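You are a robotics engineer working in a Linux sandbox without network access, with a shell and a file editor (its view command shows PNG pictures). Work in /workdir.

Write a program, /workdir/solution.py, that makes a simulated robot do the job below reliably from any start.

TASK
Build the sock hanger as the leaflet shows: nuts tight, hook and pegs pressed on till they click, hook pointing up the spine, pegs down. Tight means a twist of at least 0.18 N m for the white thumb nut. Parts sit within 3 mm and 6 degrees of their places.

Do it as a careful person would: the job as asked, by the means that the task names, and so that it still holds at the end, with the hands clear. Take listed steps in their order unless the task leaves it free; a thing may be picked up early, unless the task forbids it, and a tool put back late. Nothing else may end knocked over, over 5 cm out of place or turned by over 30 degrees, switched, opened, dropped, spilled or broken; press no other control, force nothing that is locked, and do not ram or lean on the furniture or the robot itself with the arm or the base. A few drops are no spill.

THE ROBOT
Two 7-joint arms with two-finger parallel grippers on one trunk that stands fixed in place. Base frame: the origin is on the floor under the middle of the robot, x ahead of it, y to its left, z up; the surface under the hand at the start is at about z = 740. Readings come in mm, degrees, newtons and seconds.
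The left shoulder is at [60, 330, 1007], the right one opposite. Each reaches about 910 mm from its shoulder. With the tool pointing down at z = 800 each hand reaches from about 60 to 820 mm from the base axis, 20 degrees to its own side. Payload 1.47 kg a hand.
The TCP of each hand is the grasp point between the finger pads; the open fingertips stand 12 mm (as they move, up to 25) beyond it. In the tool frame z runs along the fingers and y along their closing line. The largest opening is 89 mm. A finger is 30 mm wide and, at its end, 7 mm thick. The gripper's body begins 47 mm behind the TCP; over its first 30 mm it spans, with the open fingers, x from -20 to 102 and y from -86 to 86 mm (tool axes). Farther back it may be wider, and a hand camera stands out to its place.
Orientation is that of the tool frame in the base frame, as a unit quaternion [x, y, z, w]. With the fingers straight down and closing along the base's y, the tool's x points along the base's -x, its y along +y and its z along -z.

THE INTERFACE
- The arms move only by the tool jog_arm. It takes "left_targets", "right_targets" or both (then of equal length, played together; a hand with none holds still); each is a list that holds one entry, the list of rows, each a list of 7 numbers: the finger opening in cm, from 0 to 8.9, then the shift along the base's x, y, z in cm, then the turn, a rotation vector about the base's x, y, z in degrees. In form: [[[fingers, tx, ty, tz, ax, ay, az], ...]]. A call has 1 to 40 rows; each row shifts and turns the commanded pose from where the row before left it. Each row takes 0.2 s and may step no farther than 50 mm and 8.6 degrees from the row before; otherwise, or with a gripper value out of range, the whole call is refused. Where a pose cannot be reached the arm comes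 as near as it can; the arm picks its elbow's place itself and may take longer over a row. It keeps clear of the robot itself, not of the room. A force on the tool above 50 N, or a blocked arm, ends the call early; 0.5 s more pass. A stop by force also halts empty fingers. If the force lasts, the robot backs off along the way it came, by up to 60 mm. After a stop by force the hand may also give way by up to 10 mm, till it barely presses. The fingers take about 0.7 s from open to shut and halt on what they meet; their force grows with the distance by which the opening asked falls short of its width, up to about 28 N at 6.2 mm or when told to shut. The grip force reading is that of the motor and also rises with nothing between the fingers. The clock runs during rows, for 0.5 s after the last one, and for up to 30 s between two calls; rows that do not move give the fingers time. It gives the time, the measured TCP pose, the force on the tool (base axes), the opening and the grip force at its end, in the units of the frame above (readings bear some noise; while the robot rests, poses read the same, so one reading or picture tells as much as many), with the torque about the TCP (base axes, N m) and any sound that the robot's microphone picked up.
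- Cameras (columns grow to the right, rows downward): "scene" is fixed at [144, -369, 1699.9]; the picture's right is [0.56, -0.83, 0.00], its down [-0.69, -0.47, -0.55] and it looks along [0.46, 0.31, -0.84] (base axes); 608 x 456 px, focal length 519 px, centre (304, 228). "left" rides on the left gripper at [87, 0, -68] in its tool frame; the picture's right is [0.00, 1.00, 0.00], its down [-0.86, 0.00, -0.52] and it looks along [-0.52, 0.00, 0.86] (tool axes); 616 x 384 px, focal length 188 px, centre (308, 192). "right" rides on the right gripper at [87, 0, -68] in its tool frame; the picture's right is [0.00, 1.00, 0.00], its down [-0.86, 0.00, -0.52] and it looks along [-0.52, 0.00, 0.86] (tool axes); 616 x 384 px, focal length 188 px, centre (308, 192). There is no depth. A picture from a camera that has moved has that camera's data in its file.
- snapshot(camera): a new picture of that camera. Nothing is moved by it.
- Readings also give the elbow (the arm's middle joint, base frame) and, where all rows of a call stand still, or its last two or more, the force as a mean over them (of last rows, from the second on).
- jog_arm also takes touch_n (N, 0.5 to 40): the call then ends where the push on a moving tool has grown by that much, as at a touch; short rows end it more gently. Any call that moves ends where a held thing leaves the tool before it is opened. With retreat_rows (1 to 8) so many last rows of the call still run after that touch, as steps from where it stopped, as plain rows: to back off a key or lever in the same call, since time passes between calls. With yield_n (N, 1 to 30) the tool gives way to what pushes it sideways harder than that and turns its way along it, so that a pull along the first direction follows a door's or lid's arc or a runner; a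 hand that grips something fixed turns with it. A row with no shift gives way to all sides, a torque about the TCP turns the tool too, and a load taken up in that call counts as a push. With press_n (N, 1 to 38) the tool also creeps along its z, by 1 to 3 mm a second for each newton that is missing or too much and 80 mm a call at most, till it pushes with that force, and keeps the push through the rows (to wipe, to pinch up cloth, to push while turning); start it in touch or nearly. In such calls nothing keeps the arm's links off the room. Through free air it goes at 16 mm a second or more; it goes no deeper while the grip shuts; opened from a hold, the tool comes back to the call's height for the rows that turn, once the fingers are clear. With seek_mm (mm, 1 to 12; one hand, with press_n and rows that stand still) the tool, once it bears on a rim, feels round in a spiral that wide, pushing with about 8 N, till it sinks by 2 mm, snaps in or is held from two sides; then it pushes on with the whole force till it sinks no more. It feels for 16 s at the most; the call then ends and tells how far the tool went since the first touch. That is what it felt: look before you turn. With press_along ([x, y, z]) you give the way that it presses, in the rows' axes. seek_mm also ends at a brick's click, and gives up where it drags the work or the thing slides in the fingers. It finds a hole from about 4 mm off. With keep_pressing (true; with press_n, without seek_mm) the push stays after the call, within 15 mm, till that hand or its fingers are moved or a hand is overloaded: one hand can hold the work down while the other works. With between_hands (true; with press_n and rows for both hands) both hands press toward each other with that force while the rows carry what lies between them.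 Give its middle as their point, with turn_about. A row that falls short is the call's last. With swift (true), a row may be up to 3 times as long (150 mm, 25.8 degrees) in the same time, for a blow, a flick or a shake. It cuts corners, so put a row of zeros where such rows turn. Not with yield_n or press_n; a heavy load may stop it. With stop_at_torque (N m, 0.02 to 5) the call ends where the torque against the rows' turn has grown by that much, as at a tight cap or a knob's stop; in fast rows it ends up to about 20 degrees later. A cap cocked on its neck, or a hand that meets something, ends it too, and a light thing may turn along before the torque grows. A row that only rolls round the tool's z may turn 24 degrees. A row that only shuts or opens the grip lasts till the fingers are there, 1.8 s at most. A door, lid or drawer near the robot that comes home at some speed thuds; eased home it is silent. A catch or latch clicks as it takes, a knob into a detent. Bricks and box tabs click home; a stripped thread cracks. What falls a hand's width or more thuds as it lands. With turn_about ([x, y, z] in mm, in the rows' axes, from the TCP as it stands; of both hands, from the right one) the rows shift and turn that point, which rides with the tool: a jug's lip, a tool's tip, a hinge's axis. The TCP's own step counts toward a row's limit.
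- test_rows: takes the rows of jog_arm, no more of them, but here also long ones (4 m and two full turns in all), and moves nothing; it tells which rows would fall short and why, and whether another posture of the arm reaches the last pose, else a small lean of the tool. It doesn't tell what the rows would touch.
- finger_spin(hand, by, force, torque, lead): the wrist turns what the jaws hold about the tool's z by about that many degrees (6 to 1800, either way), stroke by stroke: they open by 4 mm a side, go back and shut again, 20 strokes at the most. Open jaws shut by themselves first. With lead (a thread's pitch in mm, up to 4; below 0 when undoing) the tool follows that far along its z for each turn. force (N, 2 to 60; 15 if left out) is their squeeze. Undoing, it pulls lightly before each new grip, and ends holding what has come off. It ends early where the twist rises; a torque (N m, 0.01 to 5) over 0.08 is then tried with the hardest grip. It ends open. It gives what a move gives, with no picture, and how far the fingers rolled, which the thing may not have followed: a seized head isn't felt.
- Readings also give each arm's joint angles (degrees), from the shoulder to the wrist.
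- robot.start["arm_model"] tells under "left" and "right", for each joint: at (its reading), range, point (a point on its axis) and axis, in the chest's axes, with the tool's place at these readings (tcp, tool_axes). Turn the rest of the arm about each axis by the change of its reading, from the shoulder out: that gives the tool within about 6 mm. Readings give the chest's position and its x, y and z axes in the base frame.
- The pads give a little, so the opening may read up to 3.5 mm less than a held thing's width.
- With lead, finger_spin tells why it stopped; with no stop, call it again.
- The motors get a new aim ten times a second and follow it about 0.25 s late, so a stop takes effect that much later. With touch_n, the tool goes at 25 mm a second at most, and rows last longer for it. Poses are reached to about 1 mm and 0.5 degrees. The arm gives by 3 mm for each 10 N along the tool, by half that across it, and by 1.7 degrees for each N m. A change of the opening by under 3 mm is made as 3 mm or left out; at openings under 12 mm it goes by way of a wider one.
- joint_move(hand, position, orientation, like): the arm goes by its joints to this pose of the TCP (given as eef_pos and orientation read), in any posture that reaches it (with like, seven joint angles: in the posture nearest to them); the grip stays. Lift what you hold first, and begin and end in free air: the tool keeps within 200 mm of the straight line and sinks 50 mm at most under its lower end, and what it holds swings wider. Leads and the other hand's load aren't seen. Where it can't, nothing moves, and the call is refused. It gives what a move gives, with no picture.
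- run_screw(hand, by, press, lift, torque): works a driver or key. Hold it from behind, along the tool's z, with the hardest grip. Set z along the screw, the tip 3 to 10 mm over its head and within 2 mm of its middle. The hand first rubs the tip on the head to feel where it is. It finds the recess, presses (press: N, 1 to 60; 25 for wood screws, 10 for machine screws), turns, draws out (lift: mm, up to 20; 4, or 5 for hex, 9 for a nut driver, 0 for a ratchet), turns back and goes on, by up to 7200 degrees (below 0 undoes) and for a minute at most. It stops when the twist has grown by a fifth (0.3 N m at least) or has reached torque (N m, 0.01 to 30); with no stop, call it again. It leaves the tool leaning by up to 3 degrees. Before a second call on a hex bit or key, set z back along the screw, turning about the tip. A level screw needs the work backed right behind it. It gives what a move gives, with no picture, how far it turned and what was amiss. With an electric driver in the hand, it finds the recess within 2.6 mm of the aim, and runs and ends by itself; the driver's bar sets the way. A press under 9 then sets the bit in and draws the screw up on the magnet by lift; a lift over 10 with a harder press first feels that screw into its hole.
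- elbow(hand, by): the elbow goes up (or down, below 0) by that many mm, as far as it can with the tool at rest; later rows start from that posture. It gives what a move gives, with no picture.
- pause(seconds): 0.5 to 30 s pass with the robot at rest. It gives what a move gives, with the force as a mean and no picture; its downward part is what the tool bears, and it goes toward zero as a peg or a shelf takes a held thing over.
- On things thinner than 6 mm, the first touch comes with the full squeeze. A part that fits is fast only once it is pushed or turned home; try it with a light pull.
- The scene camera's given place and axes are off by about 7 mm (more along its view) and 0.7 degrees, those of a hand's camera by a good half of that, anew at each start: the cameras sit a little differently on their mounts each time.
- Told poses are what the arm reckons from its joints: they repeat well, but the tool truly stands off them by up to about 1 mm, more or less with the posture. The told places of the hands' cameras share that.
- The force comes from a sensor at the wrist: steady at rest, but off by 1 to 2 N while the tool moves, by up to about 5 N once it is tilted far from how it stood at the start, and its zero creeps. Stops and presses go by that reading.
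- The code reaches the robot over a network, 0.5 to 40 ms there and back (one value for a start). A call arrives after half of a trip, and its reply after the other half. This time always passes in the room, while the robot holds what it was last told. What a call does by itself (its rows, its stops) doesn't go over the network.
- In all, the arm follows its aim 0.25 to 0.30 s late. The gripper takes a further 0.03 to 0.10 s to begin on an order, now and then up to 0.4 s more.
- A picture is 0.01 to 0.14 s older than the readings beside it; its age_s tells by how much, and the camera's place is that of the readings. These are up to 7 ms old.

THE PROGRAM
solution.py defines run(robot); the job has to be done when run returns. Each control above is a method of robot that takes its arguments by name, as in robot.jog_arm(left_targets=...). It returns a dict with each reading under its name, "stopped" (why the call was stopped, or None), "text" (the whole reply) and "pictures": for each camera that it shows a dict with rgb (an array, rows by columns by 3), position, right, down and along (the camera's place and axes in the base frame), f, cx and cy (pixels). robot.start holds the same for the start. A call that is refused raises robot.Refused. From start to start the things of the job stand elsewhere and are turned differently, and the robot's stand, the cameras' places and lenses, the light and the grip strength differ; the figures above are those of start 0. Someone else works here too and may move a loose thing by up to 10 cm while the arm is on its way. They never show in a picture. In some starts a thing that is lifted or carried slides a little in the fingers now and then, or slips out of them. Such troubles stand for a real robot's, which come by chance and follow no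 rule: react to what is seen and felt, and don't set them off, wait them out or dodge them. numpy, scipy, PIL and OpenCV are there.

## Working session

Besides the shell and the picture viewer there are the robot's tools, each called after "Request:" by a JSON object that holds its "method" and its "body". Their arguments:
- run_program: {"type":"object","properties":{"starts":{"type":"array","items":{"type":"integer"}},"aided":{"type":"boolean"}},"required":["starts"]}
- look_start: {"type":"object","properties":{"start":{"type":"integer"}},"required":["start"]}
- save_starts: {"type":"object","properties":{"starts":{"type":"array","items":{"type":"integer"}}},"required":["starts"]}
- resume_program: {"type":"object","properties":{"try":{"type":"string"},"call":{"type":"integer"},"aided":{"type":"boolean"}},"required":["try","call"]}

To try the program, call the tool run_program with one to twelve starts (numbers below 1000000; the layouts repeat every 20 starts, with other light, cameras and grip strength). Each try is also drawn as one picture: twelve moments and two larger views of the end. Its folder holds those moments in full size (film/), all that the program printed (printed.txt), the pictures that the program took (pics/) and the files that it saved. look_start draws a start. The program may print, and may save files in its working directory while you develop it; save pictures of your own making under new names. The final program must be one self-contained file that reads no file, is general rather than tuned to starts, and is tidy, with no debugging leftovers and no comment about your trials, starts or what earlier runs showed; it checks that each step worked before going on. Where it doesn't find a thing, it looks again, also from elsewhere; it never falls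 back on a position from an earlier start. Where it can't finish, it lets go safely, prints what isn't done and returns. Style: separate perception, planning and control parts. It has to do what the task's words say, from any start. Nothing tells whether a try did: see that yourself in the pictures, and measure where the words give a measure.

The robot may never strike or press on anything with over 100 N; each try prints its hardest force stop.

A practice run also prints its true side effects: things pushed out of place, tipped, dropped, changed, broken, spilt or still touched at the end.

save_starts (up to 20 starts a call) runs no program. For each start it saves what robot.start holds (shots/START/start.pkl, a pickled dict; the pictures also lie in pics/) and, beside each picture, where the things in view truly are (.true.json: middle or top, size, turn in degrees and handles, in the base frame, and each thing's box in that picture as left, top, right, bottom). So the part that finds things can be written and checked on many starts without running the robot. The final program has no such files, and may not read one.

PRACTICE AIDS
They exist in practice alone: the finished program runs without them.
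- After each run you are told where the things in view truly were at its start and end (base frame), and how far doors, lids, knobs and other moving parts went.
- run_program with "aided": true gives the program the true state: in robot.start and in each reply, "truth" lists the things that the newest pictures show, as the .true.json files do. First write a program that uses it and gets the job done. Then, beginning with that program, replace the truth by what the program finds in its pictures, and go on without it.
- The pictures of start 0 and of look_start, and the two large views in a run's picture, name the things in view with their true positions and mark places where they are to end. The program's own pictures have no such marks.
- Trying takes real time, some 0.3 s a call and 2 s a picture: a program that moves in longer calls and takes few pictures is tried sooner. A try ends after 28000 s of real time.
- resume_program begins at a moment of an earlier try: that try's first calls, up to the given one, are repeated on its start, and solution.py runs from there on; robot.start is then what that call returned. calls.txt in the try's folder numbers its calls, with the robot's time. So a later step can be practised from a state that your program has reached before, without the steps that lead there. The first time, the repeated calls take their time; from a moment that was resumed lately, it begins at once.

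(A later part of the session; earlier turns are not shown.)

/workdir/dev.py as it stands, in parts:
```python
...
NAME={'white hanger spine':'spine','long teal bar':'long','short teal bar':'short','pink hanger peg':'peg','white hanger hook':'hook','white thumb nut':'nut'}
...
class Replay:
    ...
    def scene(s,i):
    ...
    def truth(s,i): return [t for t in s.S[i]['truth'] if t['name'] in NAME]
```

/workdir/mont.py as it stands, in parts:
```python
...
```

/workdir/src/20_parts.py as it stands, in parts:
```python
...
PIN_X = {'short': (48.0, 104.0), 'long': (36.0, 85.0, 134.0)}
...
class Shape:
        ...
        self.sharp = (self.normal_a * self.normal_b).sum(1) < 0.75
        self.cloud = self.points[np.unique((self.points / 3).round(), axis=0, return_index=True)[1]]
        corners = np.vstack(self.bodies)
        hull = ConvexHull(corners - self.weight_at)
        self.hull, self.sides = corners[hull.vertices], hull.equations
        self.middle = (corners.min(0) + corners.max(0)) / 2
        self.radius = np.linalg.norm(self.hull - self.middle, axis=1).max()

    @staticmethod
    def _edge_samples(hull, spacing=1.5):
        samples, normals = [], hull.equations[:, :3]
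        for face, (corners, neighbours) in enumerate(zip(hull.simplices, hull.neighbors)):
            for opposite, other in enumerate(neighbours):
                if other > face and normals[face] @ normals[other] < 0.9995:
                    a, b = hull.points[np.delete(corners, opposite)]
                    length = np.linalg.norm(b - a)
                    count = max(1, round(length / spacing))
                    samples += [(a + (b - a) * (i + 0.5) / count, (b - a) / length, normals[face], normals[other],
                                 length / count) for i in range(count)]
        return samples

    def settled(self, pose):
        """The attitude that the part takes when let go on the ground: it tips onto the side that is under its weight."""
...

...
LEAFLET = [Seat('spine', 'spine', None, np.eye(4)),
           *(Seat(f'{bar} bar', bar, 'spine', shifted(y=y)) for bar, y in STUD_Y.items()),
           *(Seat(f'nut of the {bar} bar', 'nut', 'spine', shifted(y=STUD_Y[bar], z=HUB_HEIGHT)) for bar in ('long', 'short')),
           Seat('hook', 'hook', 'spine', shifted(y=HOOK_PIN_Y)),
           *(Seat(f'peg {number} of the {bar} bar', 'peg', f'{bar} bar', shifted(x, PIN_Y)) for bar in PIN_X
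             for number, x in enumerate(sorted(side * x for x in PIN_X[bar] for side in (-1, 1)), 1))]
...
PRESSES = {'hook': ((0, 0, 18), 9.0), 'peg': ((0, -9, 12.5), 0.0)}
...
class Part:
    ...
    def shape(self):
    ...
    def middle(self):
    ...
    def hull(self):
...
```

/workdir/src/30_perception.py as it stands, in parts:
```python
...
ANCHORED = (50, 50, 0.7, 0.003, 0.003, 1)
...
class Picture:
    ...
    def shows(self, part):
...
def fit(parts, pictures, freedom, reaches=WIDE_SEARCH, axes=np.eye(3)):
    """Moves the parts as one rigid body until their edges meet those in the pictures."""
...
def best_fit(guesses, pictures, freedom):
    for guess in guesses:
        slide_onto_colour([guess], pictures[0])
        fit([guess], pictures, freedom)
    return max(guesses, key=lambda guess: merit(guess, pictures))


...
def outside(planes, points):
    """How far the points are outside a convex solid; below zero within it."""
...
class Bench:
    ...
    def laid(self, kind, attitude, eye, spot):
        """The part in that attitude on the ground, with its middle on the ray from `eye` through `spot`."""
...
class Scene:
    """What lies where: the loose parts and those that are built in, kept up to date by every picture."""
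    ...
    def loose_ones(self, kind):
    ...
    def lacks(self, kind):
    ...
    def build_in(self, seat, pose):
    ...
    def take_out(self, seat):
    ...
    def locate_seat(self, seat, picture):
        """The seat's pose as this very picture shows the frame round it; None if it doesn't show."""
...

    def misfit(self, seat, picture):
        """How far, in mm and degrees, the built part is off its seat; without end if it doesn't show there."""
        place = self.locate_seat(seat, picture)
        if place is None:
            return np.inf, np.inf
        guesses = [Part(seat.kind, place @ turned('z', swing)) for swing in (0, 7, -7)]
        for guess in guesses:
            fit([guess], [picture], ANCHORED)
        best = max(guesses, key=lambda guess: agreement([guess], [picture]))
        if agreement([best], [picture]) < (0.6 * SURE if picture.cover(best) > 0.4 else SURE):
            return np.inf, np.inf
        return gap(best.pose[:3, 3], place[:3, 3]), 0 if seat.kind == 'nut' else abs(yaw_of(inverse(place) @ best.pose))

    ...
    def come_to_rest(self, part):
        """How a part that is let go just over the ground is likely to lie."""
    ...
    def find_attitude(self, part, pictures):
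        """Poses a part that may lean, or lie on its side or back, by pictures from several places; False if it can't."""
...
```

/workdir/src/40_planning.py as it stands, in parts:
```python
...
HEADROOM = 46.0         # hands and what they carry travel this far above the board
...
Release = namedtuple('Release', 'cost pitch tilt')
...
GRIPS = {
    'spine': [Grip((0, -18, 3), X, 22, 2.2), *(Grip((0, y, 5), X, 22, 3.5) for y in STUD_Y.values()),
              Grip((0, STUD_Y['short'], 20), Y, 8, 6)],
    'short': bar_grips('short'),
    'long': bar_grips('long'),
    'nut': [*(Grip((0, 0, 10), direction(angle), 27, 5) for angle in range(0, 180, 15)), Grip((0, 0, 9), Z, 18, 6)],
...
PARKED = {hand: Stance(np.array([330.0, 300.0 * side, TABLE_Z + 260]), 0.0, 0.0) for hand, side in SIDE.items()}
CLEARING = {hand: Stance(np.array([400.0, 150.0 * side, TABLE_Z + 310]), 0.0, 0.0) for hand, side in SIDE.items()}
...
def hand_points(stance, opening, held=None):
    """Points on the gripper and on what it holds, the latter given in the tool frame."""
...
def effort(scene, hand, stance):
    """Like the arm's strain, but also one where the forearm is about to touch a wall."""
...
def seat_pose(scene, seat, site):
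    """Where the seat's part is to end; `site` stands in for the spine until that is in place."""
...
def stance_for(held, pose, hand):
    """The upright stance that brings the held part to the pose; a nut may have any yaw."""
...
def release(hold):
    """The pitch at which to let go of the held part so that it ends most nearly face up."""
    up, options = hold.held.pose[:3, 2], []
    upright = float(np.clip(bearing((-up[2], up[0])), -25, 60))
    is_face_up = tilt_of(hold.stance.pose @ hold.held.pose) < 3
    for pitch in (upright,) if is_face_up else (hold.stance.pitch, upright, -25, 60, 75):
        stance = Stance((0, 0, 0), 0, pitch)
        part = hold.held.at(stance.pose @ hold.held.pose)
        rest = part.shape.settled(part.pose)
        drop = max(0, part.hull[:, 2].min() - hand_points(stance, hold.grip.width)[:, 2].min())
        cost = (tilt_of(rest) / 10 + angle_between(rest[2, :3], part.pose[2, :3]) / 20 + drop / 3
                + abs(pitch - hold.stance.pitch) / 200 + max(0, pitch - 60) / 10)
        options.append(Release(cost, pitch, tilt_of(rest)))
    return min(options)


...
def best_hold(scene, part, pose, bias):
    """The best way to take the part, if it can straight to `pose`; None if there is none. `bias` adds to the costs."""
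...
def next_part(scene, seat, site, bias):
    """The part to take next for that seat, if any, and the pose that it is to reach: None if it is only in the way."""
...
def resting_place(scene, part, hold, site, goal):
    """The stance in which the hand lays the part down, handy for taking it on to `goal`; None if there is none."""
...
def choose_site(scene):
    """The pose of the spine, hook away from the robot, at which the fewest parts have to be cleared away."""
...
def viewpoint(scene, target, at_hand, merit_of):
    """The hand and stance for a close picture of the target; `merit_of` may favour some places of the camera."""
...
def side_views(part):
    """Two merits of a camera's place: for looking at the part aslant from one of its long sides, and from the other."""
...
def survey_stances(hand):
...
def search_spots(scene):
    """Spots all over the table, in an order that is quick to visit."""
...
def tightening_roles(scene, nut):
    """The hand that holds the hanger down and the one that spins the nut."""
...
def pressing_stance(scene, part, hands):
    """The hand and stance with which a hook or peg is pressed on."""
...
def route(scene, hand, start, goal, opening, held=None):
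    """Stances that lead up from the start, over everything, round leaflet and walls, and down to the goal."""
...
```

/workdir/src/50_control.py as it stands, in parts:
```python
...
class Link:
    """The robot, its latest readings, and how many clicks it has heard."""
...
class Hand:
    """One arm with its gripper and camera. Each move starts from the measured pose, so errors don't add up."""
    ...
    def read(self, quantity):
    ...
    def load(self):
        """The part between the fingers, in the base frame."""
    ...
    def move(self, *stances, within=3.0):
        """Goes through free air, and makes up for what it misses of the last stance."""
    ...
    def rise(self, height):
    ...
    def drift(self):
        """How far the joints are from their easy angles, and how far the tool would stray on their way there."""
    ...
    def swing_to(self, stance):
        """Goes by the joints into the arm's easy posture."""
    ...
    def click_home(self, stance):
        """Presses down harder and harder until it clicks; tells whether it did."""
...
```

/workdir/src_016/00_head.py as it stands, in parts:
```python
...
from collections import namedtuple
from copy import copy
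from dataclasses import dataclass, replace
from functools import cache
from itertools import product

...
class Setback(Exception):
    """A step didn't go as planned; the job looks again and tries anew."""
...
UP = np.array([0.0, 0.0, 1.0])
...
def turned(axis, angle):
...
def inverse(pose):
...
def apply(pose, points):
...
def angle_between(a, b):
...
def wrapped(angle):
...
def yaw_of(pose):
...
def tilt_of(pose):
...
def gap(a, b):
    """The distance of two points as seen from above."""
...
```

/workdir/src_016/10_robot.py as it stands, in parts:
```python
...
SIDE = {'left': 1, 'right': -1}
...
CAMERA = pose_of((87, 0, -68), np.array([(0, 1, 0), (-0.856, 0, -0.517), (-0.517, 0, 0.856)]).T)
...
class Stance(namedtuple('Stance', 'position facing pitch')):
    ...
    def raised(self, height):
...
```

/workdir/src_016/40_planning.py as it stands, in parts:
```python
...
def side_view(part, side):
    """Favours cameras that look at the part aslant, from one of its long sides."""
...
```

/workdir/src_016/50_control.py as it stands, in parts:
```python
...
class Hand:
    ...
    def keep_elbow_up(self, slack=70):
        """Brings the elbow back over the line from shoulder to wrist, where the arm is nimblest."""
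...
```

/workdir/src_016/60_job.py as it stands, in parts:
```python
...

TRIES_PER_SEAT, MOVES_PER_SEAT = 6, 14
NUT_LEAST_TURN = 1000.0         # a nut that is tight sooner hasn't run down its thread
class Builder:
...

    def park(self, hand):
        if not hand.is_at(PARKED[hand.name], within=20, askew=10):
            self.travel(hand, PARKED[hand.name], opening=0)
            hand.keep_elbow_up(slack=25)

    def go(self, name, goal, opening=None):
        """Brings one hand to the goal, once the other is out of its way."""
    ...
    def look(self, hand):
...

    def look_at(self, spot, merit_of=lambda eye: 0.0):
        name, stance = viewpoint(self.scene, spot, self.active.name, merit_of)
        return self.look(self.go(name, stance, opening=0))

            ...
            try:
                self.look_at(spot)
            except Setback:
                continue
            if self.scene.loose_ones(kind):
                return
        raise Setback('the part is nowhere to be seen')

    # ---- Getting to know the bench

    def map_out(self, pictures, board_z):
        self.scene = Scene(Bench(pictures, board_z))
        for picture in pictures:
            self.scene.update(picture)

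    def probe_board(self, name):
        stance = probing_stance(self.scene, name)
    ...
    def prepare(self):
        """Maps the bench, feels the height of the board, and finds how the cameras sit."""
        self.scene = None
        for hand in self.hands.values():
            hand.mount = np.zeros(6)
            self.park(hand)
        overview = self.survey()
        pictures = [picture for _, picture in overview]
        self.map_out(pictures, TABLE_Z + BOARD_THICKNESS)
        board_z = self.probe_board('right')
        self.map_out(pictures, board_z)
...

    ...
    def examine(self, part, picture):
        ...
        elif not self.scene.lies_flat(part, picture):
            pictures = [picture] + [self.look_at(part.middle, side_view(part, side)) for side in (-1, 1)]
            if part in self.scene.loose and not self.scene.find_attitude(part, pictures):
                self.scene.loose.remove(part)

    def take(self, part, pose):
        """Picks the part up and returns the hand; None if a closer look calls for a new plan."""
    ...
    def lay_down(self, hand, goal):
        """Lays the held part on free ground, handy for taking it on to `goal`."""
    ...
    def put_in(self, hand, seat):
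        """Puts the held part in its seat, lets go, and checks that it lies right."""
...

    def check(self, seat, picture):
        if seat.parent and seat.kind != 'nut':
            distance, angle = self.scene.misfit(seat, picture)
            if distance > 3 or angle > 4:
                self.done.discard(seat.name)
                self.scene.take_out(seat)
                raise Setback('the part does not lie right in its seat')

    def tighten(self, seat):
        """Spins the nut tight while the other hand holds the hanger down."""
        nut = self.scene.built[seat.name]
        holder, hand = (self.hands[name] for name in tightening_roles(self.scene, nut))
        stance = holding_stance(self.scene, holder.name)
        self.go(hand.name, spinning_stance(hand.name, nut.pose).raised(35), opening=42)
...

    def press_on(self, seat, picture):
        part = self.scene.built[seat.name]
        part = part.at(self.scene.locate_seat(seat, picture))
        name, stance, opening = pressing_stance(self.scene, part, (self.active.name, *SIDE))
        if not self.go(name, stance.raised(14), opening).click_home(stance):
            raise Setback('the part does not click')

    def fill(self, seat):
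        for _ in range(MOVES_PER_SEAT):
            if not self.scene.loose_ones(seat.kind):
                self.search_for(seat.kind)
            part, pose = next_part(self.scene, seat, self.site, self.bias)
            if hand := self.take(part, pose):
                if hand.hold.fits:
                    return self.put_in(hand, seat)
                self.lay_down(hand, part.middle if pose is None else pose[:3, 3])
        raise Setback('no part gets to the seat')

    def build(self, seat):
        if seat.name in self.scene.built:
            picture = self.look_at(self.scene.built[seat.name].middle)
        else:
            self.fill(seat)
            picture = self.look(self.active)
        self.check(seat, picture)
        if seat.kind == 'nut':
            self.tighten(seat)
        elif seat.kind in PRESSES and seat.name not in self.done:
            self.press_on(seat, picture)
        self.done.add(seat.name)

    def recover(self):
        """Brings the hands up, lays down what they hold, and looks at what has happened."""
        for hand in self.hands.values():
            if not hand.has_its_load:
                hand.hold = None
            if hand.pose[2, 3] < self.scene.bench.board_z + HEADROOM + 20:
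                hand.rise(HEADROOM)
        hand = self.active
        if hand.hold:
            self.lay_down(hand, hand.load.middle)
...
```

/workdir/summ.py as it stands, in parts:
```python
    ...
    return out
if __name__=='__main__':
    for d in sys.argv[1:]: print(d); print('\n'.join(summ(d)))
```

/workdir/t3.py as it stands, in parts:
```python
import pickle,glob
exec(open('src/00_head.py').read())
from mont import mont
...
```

View /workdir/v/a.png

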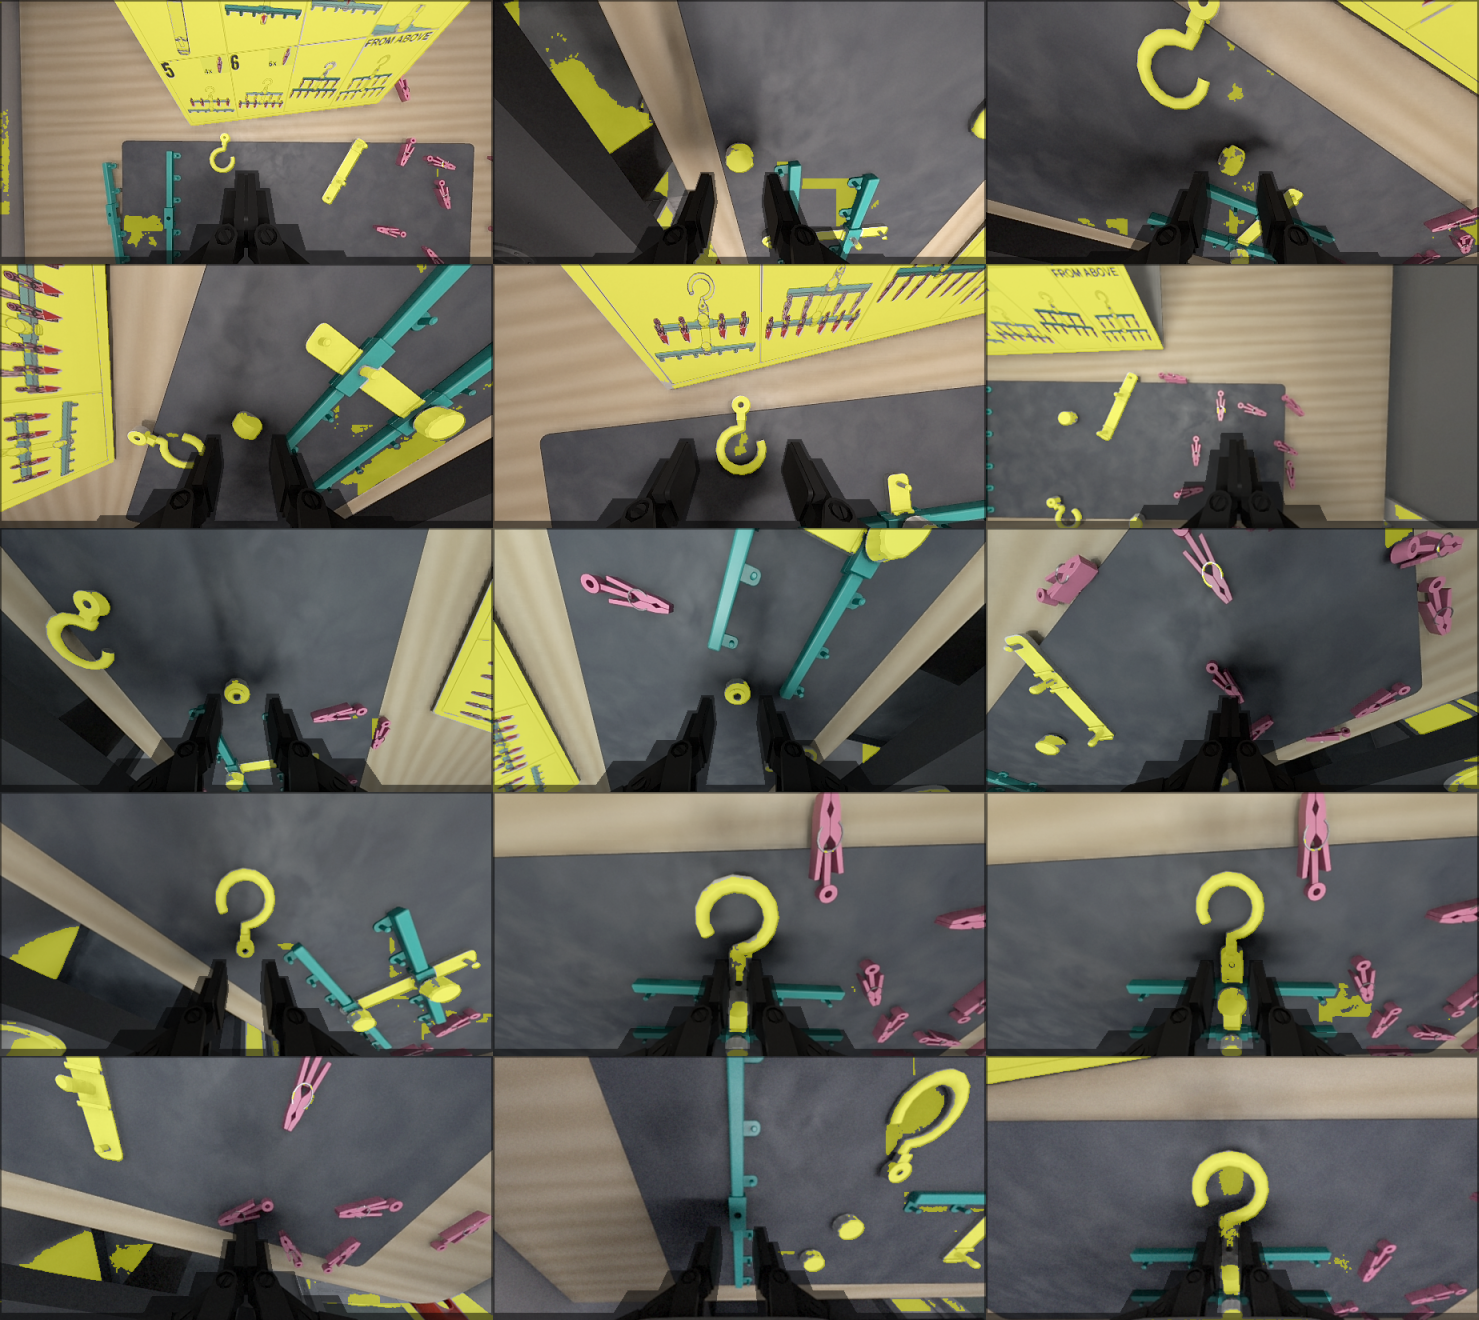

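```bash
cd /workdir && python3 - <<'EOF'
def sub(s,a,b):
    assert s.count(a)==1,(s.count(a),a)
    return s.replace(a,b)
def between(s,a,b,new):
    i=s.index(a); j=s.index(b,i) if b else len(s)
    return s[:i]+new+s[j:]
p='src/60_job.py'; s=open(p).read()
s=between(s,"TRIES_PER_SEAT, MOVES","    def park(",'''TRIES_PER_STEP, MOVES_PER_SEAT, STEPS_IN_ALL = 10, 12, 40


class Builder:
    def __init__(self, robot):
        self.link = Link(robot)
        self.hands = {name: Hand(self.link, name) for name in SIDE}
        self.active = self.hands['right']
        self.scene = self.site = None
        self.done = set()               # the seats whose parts are fast
        self.failed_holds, self.failed_eyes = [], []
        self.is_upset = False

    # ---- Getting about and looking

    def steer(self, hand, goal):
        if self.scene is None:
            return hand.move(goal)
        held = hand.hold.held if hand.hold else None
        hand.move(*route(self.scene, hand.name, hand.stance, goal, max(hand.width, hand.opening), held))

    def ease(self, hand):
        """Brings an arm that has drifted out of its easy posture back into it; a great change is made high up."""
        angle, sway = hand.drift()
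        if angle < (22 if abs(hand.stance.pitch) < 35 else 80):
            return
        if sway < 30:
            hand.rise(sway + 10)
            return hand.swing_to(hand.stance)
        with suppress(Setback):
            self.steer(hand, CLEARING[hand.name])
        hand.swing_to(CLEARING[hand.name])

    def travel(self, hand, goal, opening=None):
        if opening is not None:
            hand.opening = opening
        self.ease(hand)
        self.steer(hand, goal)

''')
s=sub(s,"""            self.travel(hand, PARKED[hand.name], opening=0)
            hand.keep_elbow_up(slack=25)
""","""            self.travel(hand, PARKED[hand.name], opening=0)
""")
s=between(s,"    def look_at(","    # ---- Getting to know",'''    def aim_at(self, spot, merit_of=lambda eye: 0.0):
        """Brings a camera close to the spot, but not to a place that its hand has failed to reach."""
        def merit_by_now(eye):
            return merit_of(eye) - 3 * sum(np.linalg.norm(eye - failed) < 50 for failed in self.failed_eyes)

        name, stance = viewpoint(self.scene, spot, self.active.name, merit_by_now)
        self.failed_eyes.append(apply(stance.pose, CAMERA[:3, 3]))
        hand = self.go(name, stance, opening=0)
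        self.failed_eyes.pop()
        return hand

    def look_at(self, spot):
        return self.look(self.aim_at(spot))

    def survey(self):
        return [(name, self.go(name, stance, opening=0).picture()) for name in SIDE for stance in survey_stances(name)]

    def search_for(self, kind):
        """Looks the table over, from above and then from close by, until another loose part of that kind shows."""
        known = self.scene.loose_ones(kind)
        names = sorted(SIDE, key=lambda name: name != self.active.name)
        views = [partial(self.go, name, stance, opening=0) for name in names for stance in survey_stances(name)]
        for take_view in views + [partial(self.aim_at, spot) for spot in search_spots(self.scene)]:
            with suppress(Setback):
                self.look(take_view())
            if any(part not in known for part in self.scene.loose_ones(kind)):
                return
        raise Setback('the part is nowhere to be seen')

''')
s=sub(s,"""            hand.mount = np.zeros(6)
            self.park(hand)
""","""            hand.mount, hand.opening = np.zeros(6), 0
            hand.move(PARKED[hand.name])
""")
s=sub(s,"""            pictures = [picture] + [self.look_at(part.middle, side_view(part, side)) for side in (-1, 1)]
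            if part in self.scene.loose and not self.scene.find_attitude(part, pictures):
""","""            pictures = [picture] + [self.aim_at(part.middle, merit_of).picture() for merit_of in side_views(part)]
            if not self.scene.find_attitude(part, pictures):
""")
s=between(s,"    def check(self","    def tighten",'''    def check(self, seat, picture):
        """The seat's pose, if the picture shows its part lying right in it; if not, the part counts as loose."""
        place = self.scene.locate_seat(seat, picture)
        if place is None:
            raise Setback('the seat is not to be seen')
        distance, angle = self.scene.misfit(seat.kind, place, picture)
        if distance > 3 or angle > 4.5:
            self.done.discard(seat.name)
            self.scene.take_out(seat)
            raise Setback('the part does not lie right in its seat')
        return place

''')
s=between(s,"    def press_on(",None,'''    def press_on(self, seat, picture):
        """Presses a hook or peg till it clicks; one that won't counts as loose, to be examined and put on anew."""
        for _ in range(2):
            part = Part(seat.kind, self.check(seat, picture))
            name, stance, opening = pressing_stance(self.scene, part, (self.active.name, *SIDE))
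            if self.go(name, stance.raised(14), opening).click_home(stance):
                return
            picture = self.look_at(part.middle)
        self.scene.take_out(seat)
        raise Setback('the part does not click')

    def fill(self, seat):
        for _ in range(MOVES_PER_SEAT):
            part, pose = next_part(self.scene, seat, self.site, self.bias)
            if part is None and self.scene.lacks(seat.kind):
                self.search_for(seat.kind)
            elif part is None:
                for part in self.scene.loose_ones(seat.kind):
                    part.examined = False
                raise Setback('no hand can get hold of the part')
            elif hand := self.take(part, pose):
                if hand.hold.fits:
                    return self.put_in(hand, seat)
                self.lay_down(hand, part.middle if pose is None else pose[:3, 3])
        raise Setback('no part gets to the seat')

    def build(self, seat):
        if seat.name in self.scene.built:
            picture = self.look_at(self.scene.built[seat.name].middle)
        else:
            self.fill(seat)
            picture = self.look(self.active)
        if seat.kind == 'nut':
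            self.tighten(seat)
        elif seat.kind in PRESSES and seat.name not in self.done:
            self.press_on(seat, picture)
        elif seat.parent:
            self.check(seat, picture)
        self.done.add(seat.name)

    def recover(self):
        """Brings the hands up, lays down what they hold, and looks at what has happened."""
        for hand in self.hands.values():
            if not hand.has_its_load:
                hand.hold = None
            if hand.pose[2, 3] < self.scene.bench.board_z + HEADROOM + 20:
                hand.rise(HEADROOM)
        hand = self.active
        if hand.hold:
            self.lay_down(hand, hand.load.middle)
        self.look(hand)

    def withdraw(self):
        for hand in self.hands.values():
            self.park(hand)

    def attempt(self, what, step):
        for _ in range(TRIES_PER_STEP):
            try:
                if self.is_upset:
                    self.recover()
                self.is_upset = False
                step()
                return True
            except Setback as setback:
                self.is_upset = self.site is not None
                print(f'{what}: {setback}')
        return False

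    def run(self):
        if self.attempt('bench', self.prepare):
            for seat in LEAFLET:
                if not self.attempt(seat.name, partial(self.build, seat)) and seat.kind != 'peg':
                    break
        self.attempt('hands', self.withdraw)
        undone = [seat.name for seat in LEAFLET if seat.name not in self.done]
        print('Not done: ' + ', '.join(undone) if undone else 'The sock hanger is built.')


def run(robot):
    Builder(robot).run()
''')
s=sub(s,"TRIES_PER_STEP, MOVES_PER_SEAT, STEPS_IN_ALL = 10, 12, 40","TRIES_PER_STEP, MOVES_PER_SEAT = 10, 12")
open(p,'w').write(s)
p='src/00_head.py'; s=open(p).read()
s=sub(s,"from copy import copy\n","from contextlib import suppress\nfrom copy import copy\n"); s=sub(s,"import cache\n","import cache, partial\n")
open(p,'w').write(s)
p='src/30_perception.py'; s=open(p).read()
s=between(s,"    def misfit(","        for guess in guesses:\n            fit([guess], [picture], ANCHORED)",'''    @staticmethod
    def misfit(kind, place, picture):
        """How far, in mm and degrees, a part is off its place; without end if it doesn't show there."""
        guesses = [Part(kind, place @ turned('z', swing)) for swing in (0, 7, -7)]
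''')
s=sub(s,"0 if seat.kind == 'nut' else abs(yaw_of(inverse(place) @ best.pose))","abs(yaw_of(inverse(place) @ best.pose))")
open(p,'w').write(s)
EOF
cat t6.py; grep -n "seats\?\b" runs/016_start2/printed.txt | head; grep -n "true\|truth" runs/016_start2/calls.txt | head -3
```

```text
from dev import *
import sys
out=[]
for s in (1,6,11,13):
    L=pickle.load(open(f'runs/014_start{s}/log.pkl','rb')); T=truths(L); M=pickle.load(open(f'v/mount{s}.pkl','rb'))
    for l in L: l['p']=pic(l,M[l['hand']])
    P=[l['p'] for l in L if l['tag']=='survey']
    b=Bench(P,750.); sc=Scene(b)
    for p in P: sc.update(p)
    for q in sc.loose:
        if err(q,T)[5]>2:
            V=sorted([l for l in L if l['p'].shows(q)>.85],key=lambda l:l['p'].blur(q.middle))
            A=V[0]; B=next(l for l in V if np.linalg.norm(l['p'].eye-A['p'].eye)>50)
            print('  odd',q.kind,sc.find_attitude(q,[A['p'],B['p']]),err(q,T).round(1),[tuple(map(float,d)) for d in sc.debug[:3]])
    t=time.time(); site=choose_site(sc); print(s,'site',site[:2,3],round(site_cost(sc,site),1),round(time.time()-t,1)); t=time.time()
    out.append(draw_bench(b,sc.loose,s=.34)); log=[]
    for seat in LEAFLET:
        for it in range(8):
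            pose=seat_pose(sc,seat,site); block=in_the_way(sc,seat.kind,pose) if seat.kind!='nut' else []
            mine=[q for q in block if q.kind==seat.kind] or sorted(sc.loose_ones(seat.kind),key=lambda q:gap(q.middle,pose[:3,3]))
            others=[q for q in block if q is not mine[0]]; q=(others or mine)[0]
            H=[] if others else fitting_holds(sc,q,pose)
            if H:
                h=min(H,key=lambda h:h.cost); r=route(sc,h.hand,h.stance,stance_for(h.held,pose,h.hand),h.grip.width,h.held)
                log.append(f'{seat.kind[:2]}:{h.hand[0]}'+('*' if len(r)>3 else '')); q.pose=pose; sc.loose.remove(q); sc.built[seat.name]=q; break
            H=sorted(moving_holds(sc,q),key=lambda h:h.cost)
            if not H: print('   NO HOLD',q.kind,q.middle); sc.loose.remove(q); break
            h=H[0]; st=resting_place(sc,q,h,site,pose[:3,3] if not others else q.middle)
            r=route(sc,h.hand,h.stance,st,h.grip.width,h.held)
            new=q.at(st.pose@h.held.pose)
            print('   relay',q.kind,'blk' if others else '',q.middle.round(),round(tilt_of(q.pose)),h.hand,'grip',[g is h.grip for g in GRIPS[q.kind]].index(True),'f',round(h.stance.facing),'p',h.stance.pitch,round(h.cost,1),'->',new.middle.round(),st.facing,round(st.pitch),round(tilt_of(new.pose)),len(r))
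            yaw=bearing(new.pose[:3,0]) if q.kind in PIN_X else yaw_of(new.pose)
            q.pose=b.laid(q.kind,turned('z',yaw),new.middle+UP*1000,new.middle).pose if tilt_of(new.pose)<45 else new.pose
        if seat.name=='hook': out.append(draw_bench(b,sc.parts,s=.34))
    print('  ',' '.join(log),round(time.time()-t,1))
mont(out,2,'v/a.png',scale=.9)
2:hook: the part does not lie right in its seat
```

```bash
cd /workdir && cat > t6.py <<'EOF'
from dev import *
import sys
def gi(h): return [g is h.grip for g in GRIPS[h.held.kind]].index(True)
def worst(sc,hand,a,r):
    stops=[a]+r; return max(effort(sc,hand,s) for p,q in zip(stops,stops[1:]) for s in between(hand,p,q))
def play(sc,site,seats,log):
    at={h:PARKED[h] for h in SIDE}
    def go(h,st,op,held=None):
        r=route(sc,h,at[h],st,op,held); w=worst(sc,h,at[h],r); at[h]=st
        if w>.9: log.append(f'(!{w:.1f})')
        elif len(r)>3: log.append('*')
    for seat in seats:
        log.append('|'+seat.kind[:2])
        for it in range(8):
            q,pose=next_part(sc,seat,site,lambda h:0)
            if q is None: log.append('NONE'+str([x.middle.round() for x in sc.loose_ones(seat.kind)])); break
            q.examined=True; h=best_hold(sc,q,pose,lambda h:0)
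            if h is None: log.append('nohold'); continue
            go(h.hand,h.stance,h.opening); sc.loose.remove(q)
            if h.fits:
                go(h.hand,stance_for(h.held,pose,h.hand).raised(20),h.width,h.held); log.append(h.hand[0].upper()); sc.build_in(seat,pose)
                if seat.kind=='nut': log.append(tightening_roles(sc,sc.built[seat.name])[1][0])
                break
            st=resting_place(sc,q,h,site,q.middle if pose is None else pose[:3,3])
            if st is None: log.append('NOROOM'); sc.loose.append(q); break
            go(h.hand,st,h.width,h.held); new=sc.come_to_rest(q.at(st.pose@h.held.pose)); sc.loose.append(new)
            log.append(f'{h.hand[0]}{q.kind[:2]}g{gi(h)}'+(f'p{h.stance.pitch}>{st.pitch:.0f}' if h.stance.pitch or st.pitch else '')+(f't{tilt_of(new.pose):.0f}' if tilt_of(new.pose)>3 else '')+f'e{effort(sc,h.hand,st):.1f}'*(effort(sc,h.hand,st)>.4))
if __name__=='__main__':
  for d in sys.argv[1:]:
    R=Replay(d); i=next((i for i,l in enumerate(R.S) if l['site'] is not None),None)
    if i is None: print(d,'no scene'); continue
    sc=R.scene(i); t=time.time(); site=choose_site(sc); log=[]
    play(sc,site,LEAFLET,log)
    print(d,len(R.scene(i).loose),site[:2,3],'survey',max(effort(sc,h,s) for h in SIDE for s in survey_stances(h)+[PARKED[h]]).__round__(2),' '.join(log),round(time.time()-t),flush=True)
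EOF
(python3 t6.py 016_start{1,2,4,6,9,10,11} > v/o1.txt 2>&1 &  python3 t6.py 016_start{13,14,15,17,19} 015_start{0,3} > v/o2.txt 2>&1; wait); cat v/o1.txt v/o2.txt
```

```text
016_start1 16 [556.  24.] survey 0.62 |sp rpeg0p0>-0 L |sh rpeg0p0>-0 L |lo rpeg0p0>0 lhog0p0>0 L |nu L l |nu L l |ho L |pe R |pe R |pe R |pe R |pe R |pe R |pe rpeg0p0>-0 R |pe rpeg0p-15>-15 R |pe rpeg1p15>15 R |pe rpeg0p15>15 R 14
016_start2 16 [556.   0.] survey 0.62 |sp lpeg0p0>0 rpeg0p0>0 L |sh rpeg0p0>-0 L |lo rpeg0p0>0 L |nu L l |nu L l |ho lhog0p0>-0 L |pe R |pe R |pe R |pe L |pe R |pe rpeg0p0>-0 R |pe rpeg0p0>0 R |pe rpeg2p0>0 R |pe rpeg2p0>-0 R |pe rpeg0p15>15 R 14
016_start4 no scene
016_start6 16 [604.   0.] survey 0.62 |sp rhog0p0>0 L |sh L |lo lnug8p0>-0 rpeg0p0>-0 L |nu L l |nu L l |ho R |pe R |pe R |pe R |pe R |pe R |pe R |pe R |pe rpeg0p0>0 R |pe rpeg2p0>0 R |pe rpeg2p30>30e0.6 R 12
Traceback (most recent call last):
  File "/workdir/t6.py", line 33, in <module>
    play(sc,site,LEAFLET,log)
    ~~~~^^^^^^^^^^^^^^^^^^^^^
  File "/workdir/t6.py", line 27, in play
    log.append(f'{h.hand[0]}{q.kind[:2]}g{gi(h)}'+(f'p{h.stance.pitch}>{st.pitch:.0f}' if h.stance.pitch or st.pitch else '')+(f't{tilt_of(new.pose):.0f}' if tilt_of(new.pose)>3 else '')+f'e{effort(sc,h.hand,st):.1f}'*(effort(sc,h.hand,st)>.4))
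                                                                                                                                                                                           ~~~~~~~~~~~~~~~~~~~~~~~~~~~~~~^^~~~~~~~~~~~~~~~~~~~~~~~~
TypeError: can't multiply sequence by non-int of type 'numpy.bool'
016_start13 16 [604. -12.] survey 0.62 |sp L |sh L |lo lnug7p0>-0 L |nu L l |nu L l |ho L |pe R |pe R |pe R |pe R |pe R |pe R |pe R |pe rpeg0p0>-0 R |pe rpeg0p0>0 R |pe * rpeg2p42>42e0.7 R 11
016_start14 16 [452.   0.] survey 0.62 |sp L |sh rpeg0p0>-0 L |lo L |nu L l |nu L l |ho R |pe R |pe R |pe R |pe R |pe R |pe R |pe R |pe rpeg0p0>0 R |pe lpeg1p15>15 R |pe rpeg1p-15>-15 R 7
016_start15 16 [556.   0.] survey 0.62 |sp rpeg0p0>0 L |sh rpeg2p0>0 L |lo L |nu L l |nu L l |ho L |pe L |pe R |pe R |pe R |pe R |pe rpeg2p0>-0 R |pe rpeg1p30>30 R |pe rpeg1p15>15 R |pe rpeg2p0>-0 R |pe rpeg1p15>15 R 18
016_start17 16 [452.   0.] survey 0.62 |sp rpeg0p0>-0 L |sh lhog0p0>0 L |lo rpeg0p0>-0 L |nu L l |nu L l |ho L |pe R |pe R |pe R |pe R |pe R |pe L |pe (!0.9) (!0.9) L |pe rpeg1p-15>-15 R |pe lpeg2p-15>-15 R |pe R 9
Traceback (most recent call last):
  File "/workdir/t6.py", line 33, in <module>
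    play(sc,site,LEAFLET,log)
    ~~~~^^^^^^^^^^^^^^^^^^^^^
  File "/workdir/t6.py", line 27, in play
    log.append(f'{h.hand[0]}{q.kind[:2]}g{gi(h)}'+(f'p{h.stance.pitch}>{st.pitch:.0f}' if h.stance.pitch or st.pitch else '')+(f't{tilt_of(new.pose):.0f}' if tilt_of(new.pose)>3 else '')+f'e{effort(sc,h.hand,st):.1f}'*(effort(sc,h.hand,st)>.4))
                                                                                                                                                                                           ~~~~~~~~~~~~~~~~~~~~~~~~~~~~~~^^~~~~~~~~~~~~~~~~~~~~~~~~
TypeError: can't multiply sequence by non-int of type 'numpy.bool'
```

```bash
cd /workdir && sed -i 's/\*(effort(sc,h.hand,st)>.4))/*bool(effort(sc,h.hand,st)>.4))/' t6.py && cat > t16.py <<'EOF'
from t6 import *
R=Replay('016_start13'); rng=np.random.default_rng(int(sys.argv[1]))
site=R.S[-1]['site']
for kind,roll in (('peg',180),('peg',90),('nut',180),('nut',90),('hook',180),('long',180),('long',-90),('short',180),('spine',111),('spine',90),('spine',180)):
    out=[]
    for trial in range(3):
        sc=Scene(R.scene(100).bench); k=[s.kind for s in LEAFLET].index(kind)
        for seat in LEAFLET[:k]: sc.build_in(seat,seat_pose(sc,seat,site))
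        while True:
            spot=np.array([rng.uniform(380,700),rng.uniform(-280,280),755.]); ax='x' if kind in PIN_X else 'y'
            q=sc.bench.laid(kind,turned('z',rng.uniform(0,360))@turned(ax,roll),spot+UP*1000,spot); q=sc.come_to_rest(q)
            if outside(sc.bench.board,q.cloud).max()<0 and all(cKDTree(o.cloud).query(q.cloud)[0].min()>15 for o in sc.parts): break
        sc.loose=[q]; log=[]; t=time.time()
        try: play(sc,site,LEAFLET[k:k+1],log)
        except Setback as e: log.append(str(e))
        out.append(' '.join(log[1:])+f' {time.time()-t:.0f}s')
    print(kind,roll,' || '.join(out),flush=True)
EOF
(python3 t6.py 016_start{9,10,11,19} 015_start{0,3} > v/o1.txt 2>&1 &  python3 t16.py 0 > v/o2.txt 2>&1; wait); cat v/o1.txt v/o2.txt
```

```text
016_start9 16 [612. -12.] survey 0.62 |sp L |sh rpeg0p0>-0 L |lo rpeg0p0>0 L |nu L l |nu L l |ho lhog1p0>0 L |pe R |pe R |pe R |pe R |pe R |pe R |pe rpeg2p0>-0 R |pe rpeg0p0>-0 R |pe rpeg1p0>-0 R |pe * rpeg0p42>42e0.8 * R 11
016_start10 16 [500.   0.] survey 0.62 |sp R |sh L |lo L |nu L l |nu L l |ho lhog1p0>0 L |pe R |pe R |pe R |pe R |pe R |pe R |pe R |pe R |pe * * rpeg2p15>15 R |pe rpeg1p-30>-25 R 6
016_start11 16 [564. -12.] survey 0.62 |sp rpeg0p0>0 L |sh L |lo rpeg0p0>0 L |nu L l |nu L l |ho L |pe R |pe L |pe R |pe L |pe R |pe L |pe R |pe rpeg0p0>0 R |pe rpeg0p0>-0 R |pe (!0.9) rpeg0p30>30 R 8
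016_start19 16 [604. -12.] survey 0.62 |sp rhog0p0>0e0.4 L |sh rpeg0p0>0 rpeg0p0>-0 L |lo rpeg0p0>-0 L |nu L l |nu L l |ho L |pe R |pe R |pe R |pe R |pe R |pe R |pe R |pe R |pe rpeg0p0>-0 R |pe * rpeg2p42>42e0.7 * R 12
015_start0 16 [604. -12.] survey 0.62 |sp R |sh rpeg0p0>0 L |lo rpeg0p0>0 lhog0p0>-0 L |nu L l |nu L l |ho L |pe R |pe R |pe R |pe R |pe R |pe (!1.0) (!1.0) R |pe rpeg0p0>0 R |pe lpeg1p-15>-15 L |pe * rpeg1p30>30 R |pe rpeg0p30>30e0.4 R 14
015_start3 16 [548.   0.] survey 0.62 |sp R |sh L |lo rpeg0p0>0 L |nu L l |nu L l |ho L |pe R |pe R |pe R |pe R |pe R |pe R |pe R |pe R |pe R |pe rpeg0p0>0 R 4
peg 180 rpeg2p-30>75e0.6 L 2s || lpeg0p-30>75e0.8 * L 2s || * lpeg0p-30>75e0.8 * L 2s
peg 90 rpeg1p0>60e0.4 R 2s || rpeg1p0>60e0.4 R 2s || lpeg1p0>60e0.5 L 1s
nut 180 lnug2p0>75t91e0.8 * lnug1p0>60e0.6 L l 6s || (!1.0) lnug3p0>75t91e1.0 rnug2p0>60 (!1.0) L l 7s || * rnug2p0>75t91e0.7 lnug2p0>60e0.4 L l 6s
nut 90 rnug6p0>-25 R l 1s || lnug6p0>-25 L l 1s || rnug6p0>60e0.4 R l 2s
hook 180 lhog0p-30>60e0.5 R 1s || lhog0p-30>60e0.5 R 1s || (!1.0) lhog1p-15>75e0.8 L 3s
long 180 llog0p-30>75 * L 1s || * rlog0p-30>75 * R 1s || llog0p-30>75 * L 1s
long -90 * rlog5p0>60e0.8 (!0.9) R 1s || * llog5p0>60e0.8 * L 1s || rlog4p0>60e0.9 * R 1s
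short 180 lshg0p-30>75 * L 1s || lshg0p-30>75 * L 1s || lshg0p-30>75 * L 1s
spine 111 lspg3p0>60 L 1s || * lspg3p0>60 L 1s || lspg3p0>60 L 1s
spine 90 rspg3p0>60e0.4 R 1s || lspg3p15>60 L 1s || rspg3p0>60e0.4 R 1s
spine 180 rspg0p-30>75e0.6 L 1s || * lspg0p-30>75e0.6 L 2s || * lspg0p-30>75e0.8 (!0.9) L 2s
```

```bash
cd /workdir && python3 - <<'EOF'
def sub(s,a,b):
    assert s.count(a)==1,(s.count(a),a)
    return s.replace(a,b)
def between(s,a,b,new):
    i=s.index(a); j=s.index(b,i) if b else len(s)
    return s[:i]+new+s[j:]
p='src/40_planning.py'; s=open(p).read()
s=between(s,"        rest = part.shape.settled(part.pose)\n","    return min(options)","""        rest = max((part.shape.settled(turned('y', slip) @ part.pose) for slip in (-7, 7)), key=tilt_of)
        drop = max(0, part.hull[:, 2].min() - hand_points(stance, hold.grip.width)[:, 2].min())
        cost = (tilt_of(rest) / 10 + angle_between(rest[2, :3], part.pose[2, :3]) / 12 + drop / 3
                + abs(pitch - hold.stance.pitch) / 200 + 6 * (pitch > 60))
        options.append(Release(cost, pitch, tilt_of(rest)))
""")
open(p,'w').write(s)
EOF
cat > t17.py <<'EOF'
from dev import *
import sys,re
for d in sys.argv[1:]:
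    R=Replay(d); mf=[l for l in open(R.d+'/trace.txt') if '= misfit' in l]
    T=R.truth(len(R.S)-1); sp=[t for l in R.S for t in l['truth'] if 'spine' in t['name']][-1]
    out=[]
    for t in T:
        if gap(t['centre'],sp['centre'])<200: out.append(f"{NAME[t['name']]}{wrapped(t['yaw']-sp['yaw']):.0f}")
    print(d,' '.join(sorted(out)),'| misfit',[l.split()[-1][:-1] for l in mf[-10:]])
EOF
python3 t17.py 016_start{2,11,14,19,13,10} 015_start{0,3}; python3 t16.py 1
```

```text
016_start2 hook2 long2 nut121 nut158 peg-1 peg-1 peg0 peg0 peg2 peg3 peg3 peg3 peg3 peg4 short0 spine0 | misfit ['0.40', '0.65', '0.30', '0.03', '0.10', '0.26', '0.27', '0.15', '1.12', '0.25']
016_start11 hook1 long2 nut-87 nut176 peg-1 peg-1 peg0 peg0 peg2 peg2 peg2 peg2 peg3 peg4 short0 spine0 | misfit ['0.34', '0.25', '0.53', '0.65', '1.20', '1.11', '0.25', '0.14', '0.65', '0.29']
016_start14 hook0 long3 nut88 nut97 peg-1 peg0 peg0 peg0 peg1 peg2 peg2 peg2 peg2 peg3 short0 spine0 | misfit ['1.86', '0.12', '0.74', '0.92', '0.24', '0.34', '2.19', '2.56', '0.56', '0.36']
016_start19 hook2 long2 nut-105 nut-110 peg-1 peg-1 peg0 peg0 peg1 peg1 peg2 peg3 peg3 peg3 short0 spine0 | misfit ['0.16', '1.36', '0.20', '0.78', '0.37', '0.08', '0.67', '2.28', '0.95', '0.77']
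016_start13 hook0 long-3 nut-30 nut69 peg-1 peg-2 peg-3 peg-3 peg-3 peg-4 peg-5 peg0 peg179 peg2 short-1 spine0 | misfit ['1.78', '0.93', '0.43', '2.03', '0.29', '1.19', '0.14', '0.85', '2.03', '1.80']
016_start10 hook-1 long0 nut-27 nut-40 peg-1 peg-2 peg-4 peg0 peg1 peg1 peg1 peg2 short0 spine0 | misfit ['0.14', '0.23', '1.02', '0.25', '2.47', '0.40', '1.52', '3.94', '0.05', '1.00']
015_start0 hook1 long2 nut-23 nut84 peg-1 peg-1 peg-1 peg-1 peg1 peg150 peg2 peg2 peg3 peg3 short0 spine0 | misfit ['0.50', '0.44', '0.13', '0.32', '1.04', '0.70', '0.50', '0.14', '0.45', '0.55']
015_start3 hook-19 long1 nut-78 nut94 peg-11 peg20 peg85 short0 spine0 | misfit ['0.47', '0.67']
peg 180 (!1.1) lpeg2p-30>75e1.0 (!1.0) L 2s || rpeg0p-30>60t90 lpeg0p0>60e0.8 * L 3s || rpeg0p-30>60t90 lpeg0p0>60e0.8 * L 3s
peg 90 (!0.9) (!1.1) lpeg1p0>60e0.5 L 1s || (!1.0) (!1.0) rpeg1p0>60e0.4 R 2s || rpeg1p0>60e0.4 R 2s
nut 180 lnug7p-15>60t91e0.7 lnug8p0>60e0.4 L l 6s || lnug0p-15>60t91e0.7 lnug0p0>60e0.7 * L l 7s || rnug1p-15>60t91 lnug1p0>60e0.6 L l 6s
nut 90 lnug6p0>60e0.5 L l 2s || rnug6p0>60e0.4 R l 2s || * rnug7p0>60 L l 3s
hook 180 * lhog1p-30>75e0.7 R 1s || rhog0p-30>75e0.6 R 1s || lhog1p-30>75e0.7 R 1s
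long 180 * llog0p-30>75e0.9 L 2s || llog0p-30>75e0.9 L 2s || * llog0p-30>75 * L 2s
long -90 (!1.0) llog4p0>60e1.0 (!1.0) L 1s || (!1.0) llog4p0>60e1.0 (!1.0) L 1s || rlog4p0>60e0.9 * R 1s
short 180 rshg4p0>60t90e0.7 rshg4p0>60e0.6 * R 2s || rshg4p0>60t90e0.7 rshg4p0>60e0.6 * R 2s || lshg5p0>60t90e0.6 lshg4p0>60e0.9 * L 2s
spine 111 lspg3p0>60 L 1s || rspg3p0>60e0.4 R 1s || * lspg3p0>60 L 1s
spine 90 lspg3p0>60 L 1s || rspg3p0>60e0.4 R 1s || * rspg3p0>60e0.4 R 1s
spine 180 lspg0p-30>75e0.8 (!0.9) L 2s || rspg0p-30>75e0.6 L 2s || rspg0p-30>75e0.6 L 2s
```

```bash
cd /workdir && cat > t18.py <<'EOF'
from dev import *
import sys,re
for d in sys.argv[1:]:
    R=Replay(d); last=None; out=[]
    for i,l in enumerate(R.S):
        if not l['built'] or 'long bar' not in l['built']: continue
        T={NAME[t['name']]:t for t in R.truth(i)}
        if not all(k in T for k in ('spine','long','short')): continue
        v=(round(wrapped(T['short']['yaw']-T['spine']['yaw'])),round(wrapped(T['long']['yaw']-T['spine']['yaw'])))
        n=len(l['built'])
        if (n,v)!=last: out.append(f"{n}:{v[0]},{v[1]}({l['play'].get('long bar',0):.1f})")
        last=(n,v)
    print(d,' '.join(out))
EOF
python3 t18.py 016_start{2,11,14,19,13,10,6,17} 015_start{0,3}; python3 -c "
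from dev import *
R=Replay('016_start2'); print(R.S[-1]['truth'][:6])"
```

```text
016_start2 3:-1,-1(0.0) 4:0,0(-0.1) 4:0,3(0.0) 5:0,3(1.0) 5:-1,2(1.1) 5:0,3(1.3) 6:0,3(1.3) 5:0,3(1.3) 6:0,3(1.3) 7:0,3(1.1) 8:0,3(1.3) 9:0,3(1.3) 10:0,3(1.4) 11:0,3(1.6) 12:0,2(1.7) 13:0,2(1.7) 14:0,3(1.7) 15:0,3(1.6) 16:0,2(1.6)
016_start11 3:0,-1(0.0) 4:0,-1(-0.4) 4:1,0(-0.4) 4:0,2(-0.2) 5:1,2(-0.2) 5:0,2(-0.5) 5:0,3(-0.3) 6:0,3(0.3) 7:0,3(1.5) 7:-1,2(1.6) 8:0,3(1.6) 9:-1,2(1.7) 10:0,3(1.6) 11:0,3(1.7) 12:-1,2(1.7) 12:0,2(1.7) 13:0,3(1.6) 14:0,3(1.5) 15:0,3(1.5) 15:0,2(1.5) 16:0,2(1.5)
016_start14 3:0,-1(0.0) 4:0,-1(-0.8) 4:0,3(-0.8) 5:0,2(-0.9) 5:0,3(-0.4) 5:-1,2(-0.1) 6:0,3(0.1) 7:0,3(1.9) 8:0,3(2.4) 9:0,3(2.5) 9:-1,2(2.5) 10:-1,2(2.5) 11:-1,2(2.5) 12:0,3(2.5) 13:0,3(2.5) 14:0,3(2.4) 15:0,3(2.5) 16:0,3(2.5)
016_start19 3:0,0(0.0) 4:0,0(0.1) 4:0,3(-0.3) 5:1,3(0.0) 5:0,2(-0.2) 5:-1,2(0.0) 6:0,2(0.4) 7:0,3(0.4) 8:0,2(0.5) 9:-1,2(0.5) 9:0,3(0.6) 10:0,3(0.7) 10:-1,2(0.7) 11:0,3(0.8) 12:0,3(0.9) 12:0,2(0.9) 13:-1,2(0.9) 13:0,2(0.9) 14:0,3(1.0) 14:-1,2(1.0) 15:0,3(1.0) 16:0,2(1.0)
016_start13 3:0,0(0.0) 4:0,-1(-0.0) 4:0,0(-0.2) 4:-1,1(-0.4) 5:0,1(-0.1) 5:0,-2(-0.9) 6:0,-2(-0.9) 7:0,-2(-2.3) 8:0,-2(-2.5) 9:0,-2(-2.5) 10:-1,-3(-2.5) 11:-1,-2(-2.2) 11:0,-2(-1.5) 12:-1,-3(-1.8) 13:-1,-2(-1.8) 14:-1,-2(-1.9) 15:-1,-2(-1.9) 16:0,-2(-1.9) 16:-1,-3(-1.9)
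016_start10 3:1,0(0.0) 4:0,0(-0.0) 5:0,0(0.5) 5:1,2(0.5) 6:1,2(0.9) 7:0,1(0.8) 8:0,1(0.9) 9:1,1(1.0) 9:0,1(1.1) 10:1,1(1.1) 11:1,1(1.0) 12:1,1(1.0) 13:1,1(1.0) 14:0,0(1.0)
016_start6 3:0,0(0.0) 4:0,0(-0.2) 4:-1,1(0.1) 5:0,1(0.2) 5:0,2(-0.2) 5:-1,1(-0.3) 6:-1,2(-0.0) 5:-1,2(-0.0) 6:-1,1(-0.0) 5:-1,1(-0.0) 6:0,2(-0.0) 5:0,2(-0.0) 6:0,2(-0.0) 5:0,2(-0.0)
016_start17 3:0,-1(0.0) 4:1,1(-0.1) 4:1,3(-0.1) 5:0,3(1.1) 5:0,2(1.5) 6:0,2(1.5) 5:0,2(1.5) 6:0,3(1.5) 5:0,3(1.5) 6:0,2(1.6) 5:0,2(1.6) 6:0,2(1.6) 5:0,2(1.6)
015_start0 3:0,0(0.0) 4:0,0(-0.0) 4:0,3(0.4) 5:0,3(0.4) 5:0,2(0.6) 6:0,2(1.2) 7:0,2(1.9) 8:0,3(1.9) 9:0,3(2.0) 9:0,2(2.1) 10:0,2(2.1) 11:0,3(2.1) 12:0,2(2.1) 13:0,3(2.1) 14:0,2(2.2) 15:0,2(2.2)
015_start3 3:0,-1(0.0) 4:0,0(0.0) 4:0,-1(0.0) 4:0,1(0.0)
[{'name': 'white hanger spine', 'centre': [563.0, -4.0, 764.0], 'size': [22.0, 156.0, 27.0], 'yaw': -96.0, 'tilt': 0, 'foot_top_z': [750.0, 777.0]}, {'name': 'short teal bar', 'centre': [583.0, -6.0, 757.0], 'size': [228.0, 30.0, 14.0], 'yaw': -96.0, 'tilt': 0, 'foot_top_z': [750.0, 764.0]}, {'name': 'long teal bar', 'centre': [496.0, 3.0, 757.0], 'size': [288.0, 30.0, 14.0], 'yaw': -94.0, 'tilt': 0, 'foot_top_z': [750.0, 764.0]}, {'name': 'white thumb nut', 'centre': [502.0, 3.0, 773.0], 'size': [28.0, 27.0, 18.0], 'yaw': 62.0, 'tilt': 0, 'foot_top_z': [764.0, 782.0]}, {'name': 'pink hanger peg', 'centre': [452.0, -129.0, 757.0], 'size': [19.0, 64.0, 12.0], 'yaw': -93.0, 'tilt': 2, 'foot_top_z': [750.0, 764.0]}, {'name': 'pink hanger peg', 'centre': [466.0, 90.0, 756.0], 'size': [19.0, 64.0, 12.0], 'yaw': -94.0, 'tilt': 0, 'foot_top_z': [750.0, 762.0]}]
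```

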